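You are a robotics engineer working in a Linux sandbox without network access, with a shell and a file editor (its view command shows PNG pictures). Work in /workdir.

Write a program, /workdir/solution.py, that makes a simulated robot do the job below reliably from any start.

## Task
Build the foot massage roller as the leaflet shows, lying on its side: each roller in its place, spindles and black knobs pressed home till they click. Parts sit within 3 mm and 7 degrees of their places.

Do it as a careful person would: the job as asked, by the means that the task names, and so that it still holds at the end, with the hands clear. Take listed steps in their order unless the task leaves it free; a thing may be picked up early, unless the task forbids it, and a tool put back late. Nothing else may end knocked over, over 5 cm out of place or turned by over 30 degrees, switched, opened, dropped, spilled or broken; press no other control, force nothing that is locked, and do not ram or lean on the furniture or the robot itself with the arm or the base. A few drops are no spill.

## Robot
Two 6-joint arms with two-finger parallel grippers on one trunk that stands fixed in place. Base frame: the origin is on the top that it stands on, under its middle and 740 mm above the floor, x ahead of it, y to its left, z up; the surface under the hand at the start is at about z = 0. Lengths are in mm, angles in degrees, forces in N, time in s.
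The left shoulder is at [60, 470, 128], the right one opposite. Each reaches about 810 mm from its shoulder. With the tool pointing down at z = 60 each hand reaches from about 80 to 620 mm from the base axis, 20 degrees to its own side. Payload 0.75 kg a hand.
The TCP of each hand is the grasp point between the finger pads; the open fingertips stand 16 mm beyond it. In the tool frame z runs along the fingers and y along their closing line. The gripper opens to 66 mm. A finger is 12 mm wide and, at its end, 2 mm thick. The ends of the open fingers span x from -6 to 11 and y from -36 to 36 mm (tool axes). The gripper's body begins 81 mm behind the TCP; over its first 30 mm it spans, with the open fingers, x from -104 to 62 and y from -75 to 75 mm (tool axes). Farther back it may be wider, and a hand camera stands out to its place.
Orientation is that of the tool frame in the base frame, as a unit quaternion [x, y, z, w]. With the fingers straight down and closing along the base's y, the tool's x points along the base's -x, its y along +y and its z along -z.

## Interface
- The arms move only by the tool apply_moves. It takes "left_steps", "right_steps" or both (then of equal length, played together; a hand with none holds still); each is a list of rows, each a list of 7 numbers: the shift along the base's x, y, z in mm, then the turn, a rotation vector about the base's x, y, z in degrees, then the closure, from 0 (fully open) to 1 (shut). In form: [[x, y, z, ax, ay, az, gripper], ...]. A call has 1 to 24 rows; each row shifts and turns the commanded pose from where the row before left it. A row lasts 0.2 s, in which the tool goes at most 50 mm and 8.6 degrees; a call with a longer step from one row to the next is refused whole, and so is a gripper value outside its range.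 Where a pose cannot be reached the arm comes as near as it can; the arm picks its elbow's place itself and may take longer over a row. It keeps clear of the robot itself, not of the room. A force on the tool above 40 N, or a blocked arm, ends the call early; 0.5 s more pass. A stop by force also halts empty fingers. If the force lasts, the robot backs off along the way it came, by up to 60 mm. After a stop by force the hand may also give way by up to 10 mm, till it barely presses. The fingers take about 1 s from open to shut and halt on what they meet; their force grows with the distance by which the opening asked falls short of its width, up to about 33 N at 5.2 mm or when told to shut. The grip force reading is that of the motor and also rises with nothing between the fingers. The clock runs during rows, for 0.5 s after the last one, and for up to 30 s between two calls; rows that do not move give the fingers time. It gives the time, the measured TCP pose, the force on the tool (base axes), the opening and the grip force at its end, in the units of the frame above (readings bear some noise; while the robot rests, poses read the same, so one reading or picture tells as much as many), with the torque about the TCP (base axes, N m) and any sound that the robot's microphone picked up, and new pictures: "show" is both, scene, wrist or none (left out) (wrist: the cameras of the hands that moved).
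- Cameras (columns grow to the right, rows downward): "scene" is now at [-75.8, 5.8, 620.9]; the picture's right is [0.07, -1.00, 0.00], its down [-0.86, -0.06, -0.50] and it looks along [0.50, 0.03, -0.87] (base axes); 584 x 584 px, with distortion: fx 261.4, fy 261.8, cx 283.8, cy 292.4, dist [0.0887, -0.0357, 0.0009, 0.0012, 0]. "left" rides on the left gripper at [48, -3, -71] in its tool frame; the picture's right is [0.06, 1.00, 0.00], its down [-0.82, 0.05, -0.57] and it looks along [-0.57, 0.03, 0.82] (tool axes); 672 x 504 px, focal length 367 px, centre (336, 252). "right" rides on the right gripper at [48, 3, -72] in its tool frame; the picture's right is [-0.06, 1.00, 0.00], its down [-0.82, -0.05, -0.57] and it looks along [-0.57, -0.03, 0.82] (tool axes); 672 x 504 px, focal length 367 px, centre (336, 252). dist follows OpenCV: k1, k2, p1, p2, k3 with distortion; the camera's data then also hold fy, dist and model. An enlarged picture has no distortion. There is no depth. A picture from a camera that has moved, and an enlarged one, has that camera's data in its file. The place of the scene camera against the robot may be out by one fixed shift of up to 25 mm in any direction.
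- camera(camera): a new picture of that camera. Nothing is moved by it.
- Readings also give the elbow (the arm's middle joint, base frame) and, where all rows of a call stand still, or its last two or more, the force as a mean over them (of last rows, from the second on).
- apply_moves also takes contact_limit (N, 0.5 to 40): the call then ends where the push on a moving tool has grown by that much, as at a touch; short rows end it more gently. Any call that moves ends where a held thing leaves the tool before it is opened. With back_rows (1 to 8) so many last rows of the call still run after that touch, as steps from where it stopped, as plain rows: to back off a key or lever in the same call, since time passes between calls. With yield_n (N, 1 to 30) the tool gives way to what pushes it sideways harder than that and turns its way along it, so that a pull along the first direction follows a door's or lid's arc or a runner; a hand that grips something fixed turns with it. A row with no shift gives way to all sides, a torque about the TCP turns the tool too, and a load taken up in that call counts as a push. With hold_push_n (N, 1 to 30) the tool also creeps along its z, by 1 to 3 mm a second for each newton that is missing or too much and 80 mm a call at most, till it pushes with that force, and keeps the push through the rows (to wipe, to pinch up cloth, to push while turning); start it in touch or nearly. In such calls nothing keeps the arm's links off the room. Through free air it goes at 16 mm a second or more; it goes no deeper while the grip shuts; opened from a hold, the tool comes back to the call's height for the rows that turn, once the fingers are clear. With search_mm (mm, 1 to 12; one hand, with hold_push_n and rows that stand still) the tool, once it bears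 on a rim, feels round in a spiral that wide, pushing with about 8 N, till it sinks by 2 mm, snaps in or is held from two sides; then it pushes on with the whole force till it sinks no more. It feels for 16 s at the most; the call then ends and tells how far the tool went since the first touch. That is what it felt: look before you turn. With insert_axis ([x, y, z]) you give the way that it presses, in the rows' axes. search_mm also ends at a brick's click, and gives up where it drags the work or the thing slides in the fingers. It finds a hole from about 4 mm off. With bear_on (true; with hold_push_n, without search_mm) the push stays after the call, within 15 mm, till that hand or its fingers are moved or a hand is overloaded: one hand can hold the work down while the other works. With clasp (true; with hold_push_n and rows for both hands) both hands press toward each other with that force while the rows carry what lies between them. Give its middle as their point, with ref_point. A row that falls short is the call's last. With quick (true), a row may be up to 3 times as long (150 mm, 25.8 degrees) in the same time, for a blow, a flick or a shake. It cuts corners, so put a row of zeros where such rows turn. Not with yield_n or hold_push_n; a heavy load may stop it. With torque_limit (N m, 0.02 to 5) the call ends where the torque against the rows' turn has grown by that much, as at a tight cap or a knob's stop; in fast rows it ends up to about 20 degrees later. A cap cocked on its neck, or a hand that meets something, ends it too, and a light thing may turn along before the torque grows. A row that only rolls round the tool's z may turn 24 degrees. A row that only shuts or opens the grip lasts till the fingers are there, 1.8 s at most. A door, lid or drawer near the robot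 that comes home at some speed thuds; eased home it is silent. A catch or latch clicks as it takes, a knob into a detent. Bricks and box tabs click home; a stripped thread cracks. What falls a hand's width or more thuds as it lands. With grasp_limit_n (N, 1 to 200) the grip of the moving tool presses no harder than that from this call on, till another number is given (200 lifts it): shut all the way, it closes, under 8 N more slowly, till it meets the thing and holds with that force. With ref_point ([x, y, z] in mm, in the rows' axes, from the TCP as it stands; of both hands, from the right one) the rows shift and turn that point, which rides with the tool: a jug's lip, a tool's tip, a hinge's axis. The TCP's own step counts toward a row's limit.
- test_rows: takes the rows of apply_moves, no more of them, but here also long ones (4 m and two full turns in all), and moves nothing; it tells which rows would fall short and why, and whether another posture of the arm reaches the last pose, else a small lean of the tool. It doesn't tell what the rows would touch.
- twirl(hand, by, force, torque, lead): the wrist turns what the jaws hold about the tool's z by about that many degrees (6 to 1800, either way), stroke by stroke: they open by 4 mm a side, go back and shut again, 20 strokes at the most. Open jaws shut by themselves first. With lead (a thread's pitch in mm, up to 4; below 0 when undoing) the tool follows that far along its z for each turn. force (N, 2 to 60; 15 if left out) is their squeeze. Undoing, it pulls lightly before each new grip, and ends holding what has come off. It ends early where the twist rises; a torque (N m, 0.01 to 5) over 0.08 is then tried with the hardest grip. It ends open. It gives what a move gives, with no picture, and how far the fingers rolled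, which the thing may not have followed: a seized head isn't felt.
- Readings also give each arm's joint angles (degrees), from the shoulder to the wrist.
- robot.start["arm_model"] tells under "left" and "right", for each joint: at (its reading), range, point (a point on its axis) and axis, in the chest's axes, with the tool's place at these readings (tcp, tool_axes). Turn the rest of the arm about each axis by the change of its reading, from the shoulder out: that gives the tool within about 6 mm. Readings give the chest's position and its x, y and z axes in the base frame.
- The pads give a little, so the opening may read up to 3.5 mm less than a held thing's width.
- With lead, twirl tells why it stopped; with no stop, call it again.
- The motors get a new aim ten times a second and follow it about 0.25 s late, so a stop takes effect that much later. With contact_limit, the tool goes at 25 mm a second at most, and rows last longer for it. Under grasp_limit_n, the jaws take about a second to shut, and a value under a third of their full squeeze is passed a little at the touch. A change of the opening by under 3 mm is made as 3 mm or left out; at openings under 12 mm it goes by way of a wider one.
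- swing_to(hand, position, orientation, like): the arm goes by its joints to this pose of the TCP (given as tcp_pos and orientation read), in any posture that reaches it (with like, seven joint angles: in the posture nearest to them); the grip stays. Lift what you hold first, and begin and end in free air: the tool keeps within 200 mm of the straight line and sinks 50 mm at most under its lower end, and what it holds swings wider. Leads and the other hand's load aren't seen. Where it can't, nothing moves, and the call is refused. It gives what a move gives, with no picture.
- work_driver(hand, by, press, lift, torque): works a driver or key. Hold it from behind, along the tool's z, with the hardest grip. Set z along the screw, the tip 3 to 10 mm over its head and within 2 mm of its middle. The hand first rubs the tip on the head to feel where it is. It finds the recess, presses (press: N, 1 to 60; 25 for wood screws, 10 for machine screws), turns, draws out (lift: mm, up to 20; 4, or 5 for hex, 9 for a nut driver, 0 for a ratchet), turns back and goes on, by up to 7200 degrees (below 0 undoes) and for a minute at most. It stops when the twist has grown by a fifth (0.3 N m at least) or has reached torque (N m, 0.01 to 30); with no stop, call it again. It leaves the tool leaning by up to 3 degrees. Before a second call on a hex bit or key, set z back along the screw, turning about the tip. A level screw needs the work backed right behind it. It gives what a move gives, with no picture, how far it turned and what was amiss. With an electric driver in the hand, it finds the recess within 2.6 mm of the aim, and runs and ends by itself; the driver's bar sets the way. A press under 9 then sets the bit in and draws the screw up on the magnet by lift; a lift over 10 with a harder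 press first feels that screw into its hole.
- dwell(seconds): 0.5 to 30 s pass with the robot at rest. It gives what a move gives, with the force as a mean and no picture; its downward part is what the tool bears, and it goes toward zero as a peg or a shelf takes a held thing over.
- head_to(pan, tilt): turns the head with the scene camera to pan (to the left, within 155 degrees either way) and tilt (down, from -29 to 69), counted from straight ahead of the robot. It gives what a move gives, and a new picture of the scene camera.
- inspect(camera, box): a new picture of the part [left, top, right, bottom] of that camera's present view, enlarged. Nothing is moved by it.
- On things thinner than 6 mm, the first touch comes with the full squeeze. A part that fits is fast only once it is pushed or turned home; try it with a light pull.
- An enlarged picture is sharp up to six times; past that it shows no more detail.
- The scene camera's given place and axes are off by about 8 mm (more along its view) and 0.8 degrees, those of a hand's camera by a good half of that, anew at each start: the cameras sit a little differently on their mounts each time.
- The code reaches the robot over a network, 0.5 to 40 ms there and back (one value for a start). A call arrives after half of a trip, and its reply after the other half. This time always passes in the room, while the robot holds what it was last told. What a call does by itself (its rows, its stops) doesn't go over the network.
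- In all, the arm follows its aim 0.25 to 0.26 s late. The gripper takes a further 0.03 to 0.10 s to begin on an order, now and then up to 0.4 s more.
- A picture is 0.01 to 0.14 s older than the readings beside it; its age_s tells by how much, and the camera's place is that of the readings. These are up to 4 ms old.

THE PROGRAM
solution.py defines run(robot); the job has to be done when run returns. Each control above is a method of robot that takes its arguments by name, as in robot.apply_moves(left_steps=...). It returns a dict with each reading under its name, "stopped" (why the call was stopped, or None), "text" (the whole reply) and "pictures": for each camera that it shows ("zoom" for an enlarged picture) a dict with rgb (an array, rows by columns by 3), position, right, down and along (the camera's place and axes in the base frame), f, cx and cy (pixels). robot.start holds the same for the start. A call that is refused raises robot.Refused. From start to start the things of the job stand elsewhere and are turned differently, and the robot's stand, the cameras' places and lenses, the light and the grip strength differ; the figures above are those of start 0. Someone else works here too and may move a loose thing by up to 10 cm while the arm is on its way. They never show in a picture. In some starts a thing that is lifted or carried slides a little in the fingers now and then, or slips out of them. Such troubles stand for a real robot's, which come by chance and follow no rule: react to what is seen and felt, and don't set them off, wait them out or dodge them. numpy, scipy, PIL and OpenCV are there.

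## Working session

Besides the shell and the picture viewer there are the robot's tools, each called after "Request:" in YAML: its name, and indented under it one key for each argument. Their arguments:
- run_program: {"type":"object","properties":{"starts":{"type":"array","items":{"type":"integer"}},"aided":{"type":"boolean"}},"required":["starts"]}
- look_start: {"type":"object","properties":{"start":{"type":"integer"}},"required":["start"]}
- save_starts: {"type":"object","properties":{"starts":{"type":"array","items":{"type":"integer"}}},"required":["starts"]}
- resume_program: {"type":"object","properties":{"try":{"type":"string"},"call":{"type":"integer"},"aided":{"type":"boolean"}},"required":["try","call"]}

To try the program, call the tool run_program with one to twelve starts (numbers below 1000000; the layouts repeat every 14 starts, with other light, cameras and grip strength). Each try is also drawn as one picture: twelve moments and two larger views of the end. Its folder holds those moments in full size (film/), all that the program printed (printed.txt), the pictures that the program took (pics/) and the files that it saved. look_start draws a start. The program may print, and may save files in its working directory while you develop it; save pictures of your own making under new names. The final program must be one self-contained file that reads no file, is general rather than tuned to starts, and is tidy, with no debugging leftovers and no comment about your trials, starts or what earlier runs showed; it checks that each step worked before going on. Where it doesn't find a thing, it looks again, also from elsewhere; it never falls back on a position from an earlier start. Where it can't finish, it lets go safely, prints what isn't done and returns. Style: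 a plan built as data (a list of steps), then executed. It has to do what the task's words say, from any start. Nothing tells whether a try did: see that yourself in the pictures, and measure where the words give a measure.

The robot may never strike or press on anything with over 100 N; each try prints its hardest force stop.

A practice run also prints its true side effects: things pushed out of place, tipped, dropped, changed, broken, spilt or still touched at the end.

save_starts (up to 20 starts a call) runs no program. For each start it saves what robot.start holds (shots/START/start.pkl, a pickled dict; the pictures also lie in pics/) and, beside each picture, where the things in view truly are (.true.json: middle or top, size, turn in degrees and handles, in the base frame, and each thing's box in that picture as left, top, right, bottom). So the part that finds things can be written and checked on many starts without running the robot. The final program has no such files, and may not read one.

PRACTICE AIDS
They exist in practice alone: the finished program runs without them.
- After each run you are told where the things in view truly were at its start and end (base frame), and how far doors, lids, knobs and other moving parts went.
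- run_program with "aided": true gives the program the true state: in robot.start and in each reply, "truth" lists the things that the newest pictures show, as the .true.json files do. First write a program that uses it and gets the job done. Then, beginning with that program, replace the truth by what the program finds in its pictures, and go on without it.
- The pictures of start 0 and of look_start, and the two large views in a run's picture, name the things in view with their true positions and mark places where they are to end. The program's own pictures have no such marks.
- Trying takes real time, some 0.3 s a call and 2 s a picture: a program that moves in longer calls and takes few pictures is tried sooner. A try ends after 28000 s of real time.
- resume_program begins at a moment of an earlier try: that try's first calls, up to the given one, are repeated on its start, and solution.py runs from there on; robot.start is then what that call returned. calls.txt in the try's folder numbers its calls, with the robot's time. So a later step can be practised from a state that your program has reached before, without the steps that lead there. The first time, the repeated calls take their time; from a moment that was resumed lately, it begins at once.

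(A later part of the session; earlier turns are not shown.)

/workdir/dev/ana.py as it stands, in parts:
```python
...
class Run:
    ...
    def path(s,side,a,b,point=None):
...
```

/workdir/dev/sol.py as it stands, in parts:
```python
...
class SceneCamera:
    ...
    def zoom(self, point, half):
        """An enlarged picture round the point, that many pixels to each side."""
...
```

```bash
cd /workdir/dev; cat > /tmp/meas.py <<'EOF'
import numpy as np,glob,cv2
D="""162 259 11 -85 259 12 131 -85|b256,87,34 r255,86,70 b256,86,106 r265,37,106 s265,37,70 r265,37,34 p269,-13,43 p270,-12,97 s270,-63,106 b269,-62,70 s269,-62,34 k255,86,148 w270,-13,76 k265,37,148
163 225 10 -86 224 10 131 -86|b223,86,34 r231,35,34 b223,85,106 r231,35,106 s234,-65,106 r222,85,70 p235,-14,43 p235,-14,97 s234,-65,34 b234,-64,70 s232,35,70 k234,-65,148 w235,-14,76 k235,-14,148
164 210 142 -121 210 143 131 -121|b174,76,70 r251,204,70 s230,160,70 r231,159,34 p204,116,97 p205,117,43 b252,205,34 s175,76,34 k252,205,148 k230,159,148 k175,76,148 k205,117,148
165 184 -25 -101 183 -24 131 -101|b201,49,34 r197,-2,106 r197,-1,34 s197,-2,70 r202,49,70 p187,-51,43 p188,-51,97 s173,-100,106 b174,-99,70 s173,-100,34 k202,48,148 w187,-51,76 k173,-99,148 w197,-2,76
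166 231 -35 -105 231 -35 131 -105|b254,36,34 r246,-14,106 b254,36,106 r247,-13,34 s247,-13,70 r255,36,70 p234,-62,43 p233,-62,97 s215,-108,34 b216,-108,70 s216,-109,106 k215,-109,148 k246,-13,148 k254,36,148
167 243 4 77 243 5 131 77|b222,-68,106 r229,-18,34 b222,-68,34 r223,-68,70 s229,-18,70 r229,-18,106 p239,31,43 p239,30,97 s256,79,106 b256,78,70 s256,78,34 k222,-68,148 k256,78,148 k229,-18,148
168 240 10 -93 239 10 131 -93|b248,85,34 r248,84,70 b247,85,106 r249,35,106 s250,35,70 r250,34,34 p246,-16,97 p247,-15,43 s238,-65,106 b239,-64,70 s240,-65,34 w239,-65,76 k250,34,148 w247,-15,76
169 229 -9 -97 228 -9 131 -97|b242,65,34 r242,65,70 r240,14,106 s240,14,70 r240,15,34 p234,-35,43 p233,-35,97 s223,-84,106 b223,-85,70 s222,-84,34 k242,65,148 k234,-35,148 k240,14,148 k223,-84,148
170 199 11 -86 199 12 131 -87|b198,86,34 r198,86,70 b197,87,106 r206,38,106 s206,37,70 r206,36,34 p210,-13,43 p209,-13,97 s207,-64,106 b208,-64,70 s207,-63,34 w207,-63,76 k198,87,148 w209,-13,76
171 233 17 -101 233 18 131 -101|b251,89,34 r250,90,70 b251,90,106 r245,40,106 s246,39,70 r246,40,34 p237,-9,43 p236,-10,97 s222,-57,34 b222,-57,70 s222,-57,106 w222,-57,76 k251,90,148 w236,-9,76
172 263 -1 75 262 -2 131 75|b240,-73,34 r249,-23,34 b240,-73,106 r249,-24,106 s249,-23,70 r241,-72,70 p260,25,43 p261,25,97 s279,73,34 b279,73,70 s278,72,106 k279,72,148 k249,-23,148 k241,-73,148
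173 219 -5 -80 219 -5 131 -80|r223,21,106 b210,70,34 r209,70,70 s235,-78,106 r222,22,34 p232,-27,97 p232,-27,43 s223,21,70 b235,-78,70 s235,-78,34 w235,-78,76 k209,70,148 w232,-28,76 k236,-78,148"""
H=[(-75,3.5),(-25,8.5),(25,8.5),(75,3.5)]
P={k:[] for k in 'brspkw'}
for (x,y),st in zip(H,['brb','rsr','pp','sbs']):
    for k,z in zip(st,(43,97) if st=='pp' else (34,70,106)): P[k].append((x,y,z))
    P['k'].append((x,y,148));P['w'].append((x,y,76))
for l in D.split('\n'):
    h,t=l.split('|'); n,cx,cy,a,px,py,pz,pa=map(float,h.split()); c,s=np.cos(np.radians(a)),np.sin(np.radians(a))
    e=[np.linalg.norm([px-cx,py-cy,pz-131])]
    for it in t.split():
        x,y,z=map(float,it[1:].split(',')); x-=cx;y-=cy
        e.append(np.linalg.norm(np.array(P[it[0]])-[c*x+s*y,-s*x+c*y,z],axis=1).min())
    print(int(n),'parts',len(e),'worst mm %.1f'%max(e),'pale yaw',pa-a)
ims=[]
for s in range(162,174):
    im=cv2.imread(sorted(glob.glob(f'/workdir/runs/055_start{s}/film/*.png'))[-1]); h,w=im.shape[:2]
    im=cv2.resize(im[int(h*.3):int(h*.8),int(w*.17):int(w*.83)],None,fx=1.05,fy=1.05,interpolation=cv2.INTER_CUBIC)
    cv2.putText(im,str(s),(5,20),0,.7,(0,255,255),2); ims.append(im)
cv2.imwrite('/workdir/dev/ends055.png',np.vstack([np.hstack(ims[i:i+4]) for i in range(0,12,4)]))
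EOF
python3 /tmp/meas.py; ls /workdir/runs/055_start164/pics | tail -6; ls /workdir/runs/055_start164/pics | wc -l
```

```text
162 parts 15 worst mm 1.4 pale yaw 0.0
163 parts 15 worst mm 1.3 pale yaw 0.0
164 parts 13 worst mm 1.0 pale yaw 0.0
165 parts 15 worst mm 1.4 pale yaw 0.0
166 parts 15 worst mm 1.4 pale yaw 0.0
167 parts 15 worst mm 1.5 pale yaw 0.0
168 parts 15 worst mm 1.6 pale yaw 0.0
169 parts 15 worst mm 1.4 pale yaw 0.0
170 parts 15 worst mm 1.5 pale yaw -1.0
171 parts 15 worst mm 1.1 pale yaw 0.0
172 parts 15 worst mm 1.4 pale yaw 0.0
173 parts 15 worst mm 1.4 pale yaw 0.0
927_left.json
927_left.png
943_zoom.json
943_zoom.png
944_zoom.json
944_zoom.png
396
```

View /workdir/dev/ends055.png

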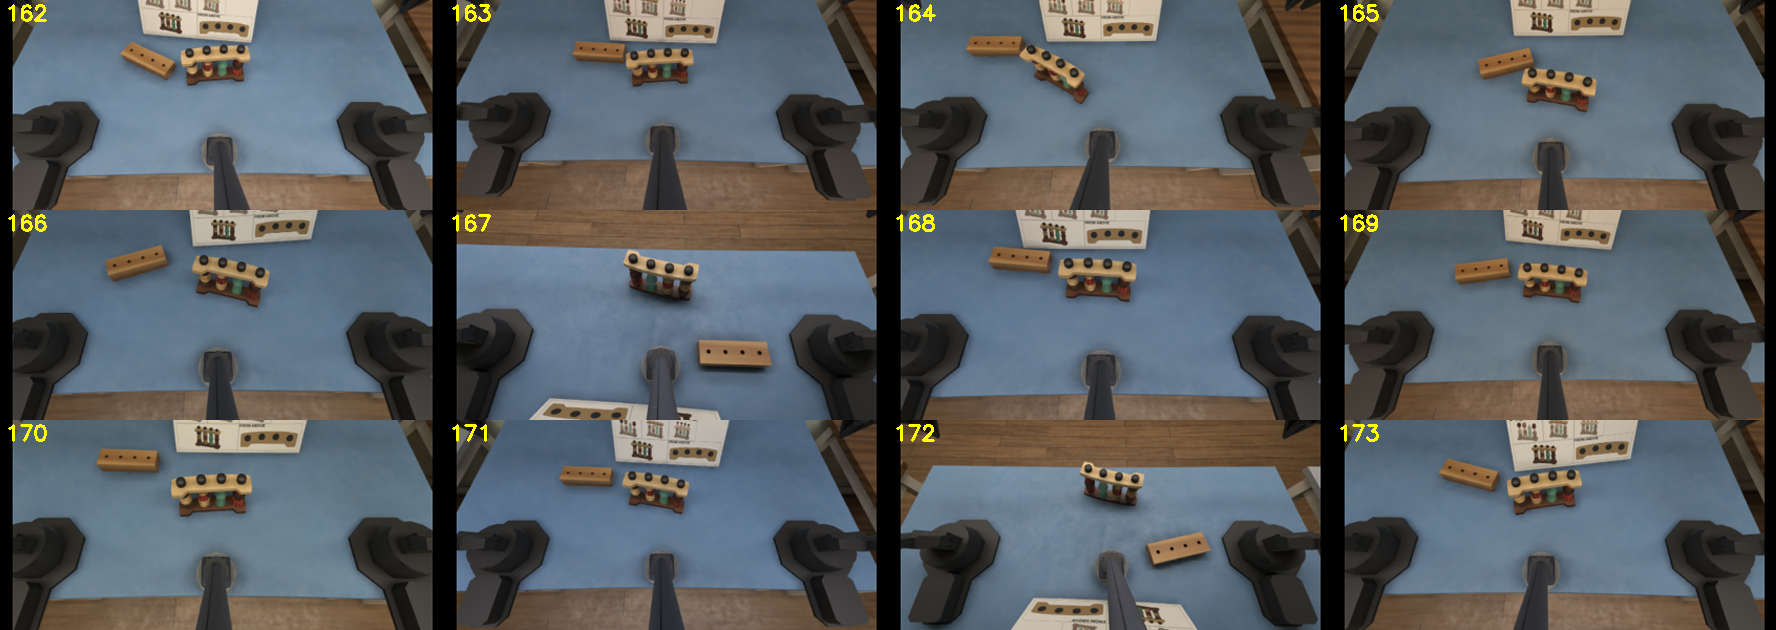

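```bash
cd /workdir; cmp solution.py runs/055_start173/solution.py && echo same; python3 - <<'EOF'
import glob,cv2,numpy as np,os
fs=[f for f in glob.glob('/workdir/runs/055_start164/pics/*.png') if 'left' in f or 'right' in f]
fs.sort(key=lambda f:int(os.path.basename(f).split('_')[0]))
sel=fs[-27::3][:9]
ims=[]
for f in sel:
    im=cv2.resize(cv2.imread(f),(480,360)); cv2.putText(im,os.path.basename(f),(5,20),0,.6,(0,255,255),2); ims.append(im)
cv2.imwrite('/workdir/dev/m1.png',np.vstack([np.hstack(ims[i:i+3]) for i in range(0,9,3)]))
EOF
```

```text
same
```

View /workdir/dev/m1.png

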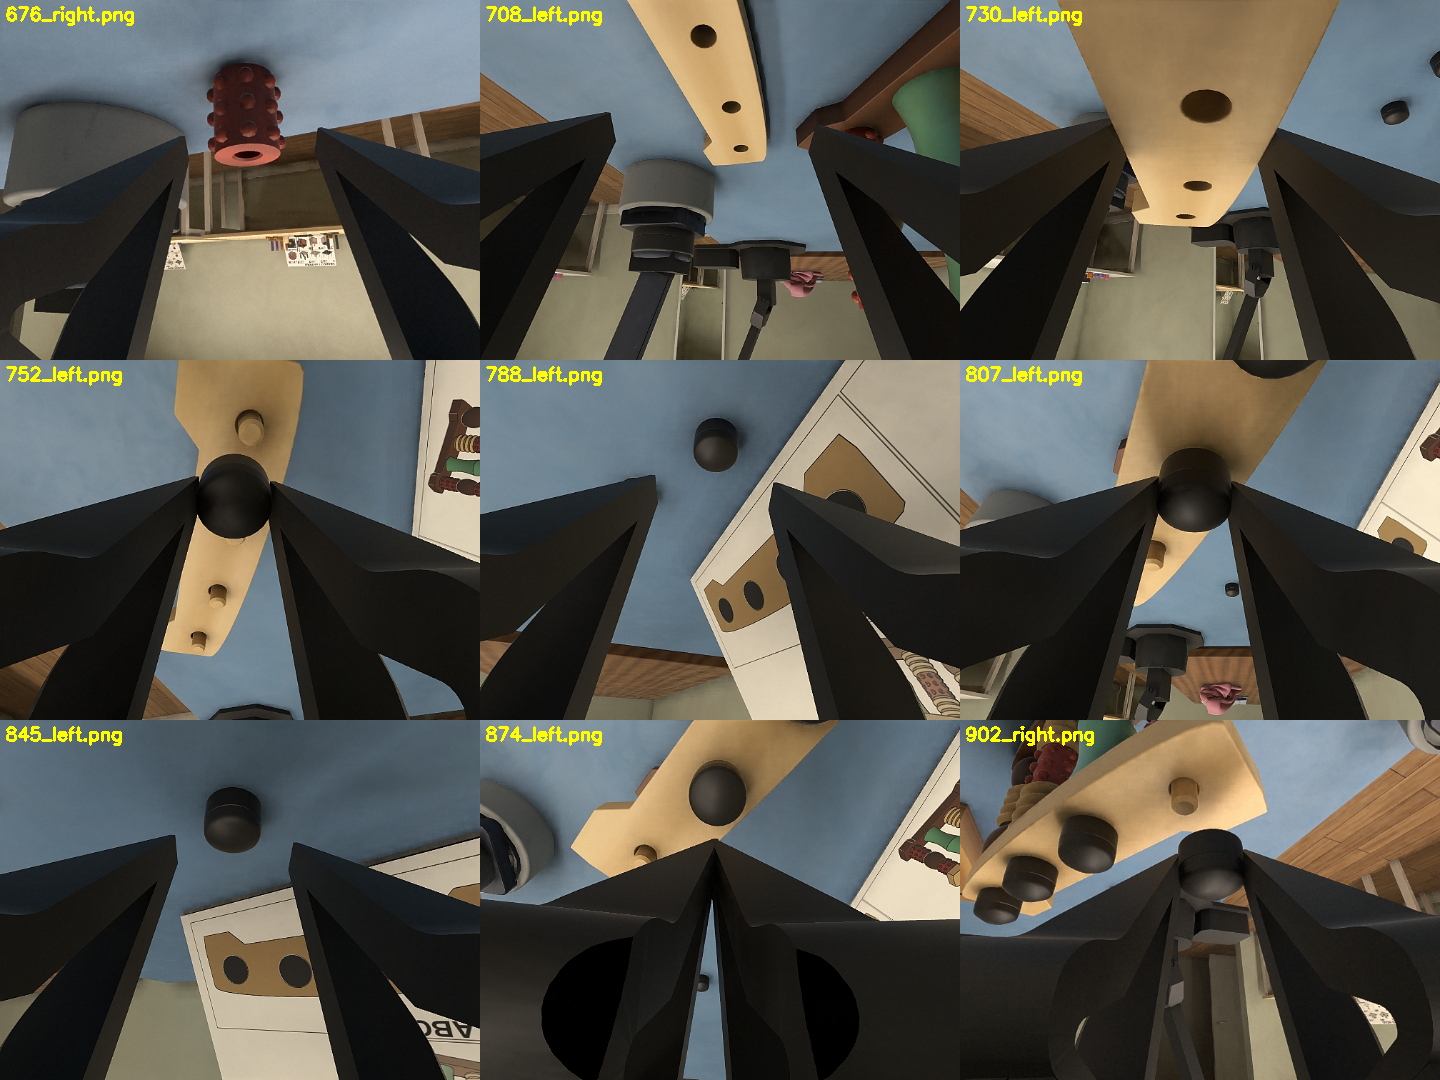

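```bash
cd /workdir; python3 - <<'EOF'
import glob,cv2,numpy as np,os
n=lambda f:int(os.path.basename(f).split('_')[0])
fs=sorted([f for f in glob.glob('/workdir/runs/055_start164/pics/*zoom.png') if 685<n(f)<708],key=n)
print([n(f) for f in fs])
cv2.imwrite('/workdir/dev/m1.png',np.hstack([cv2.imread(f) for f in fs[-3:]]))
EOF
```

```text
[702, 703, 704]
```

View /workdir/dev/m1.png

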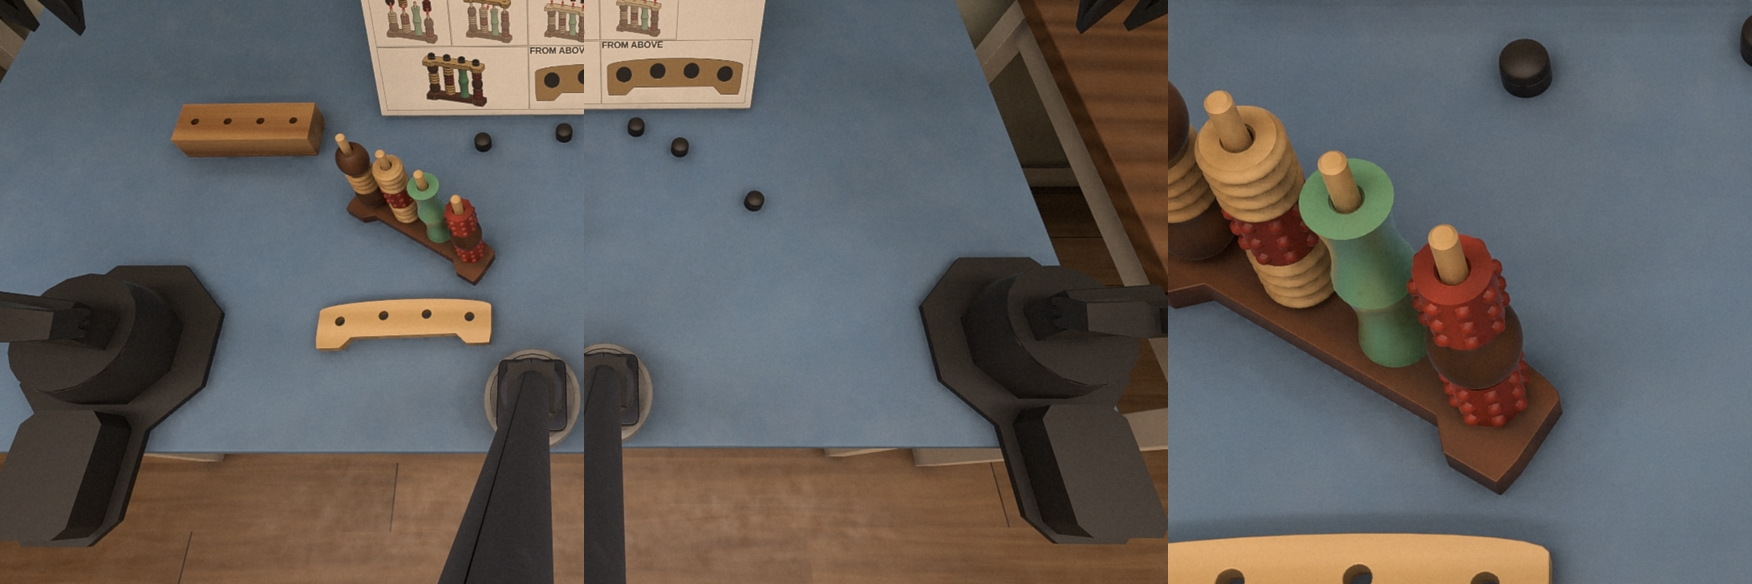

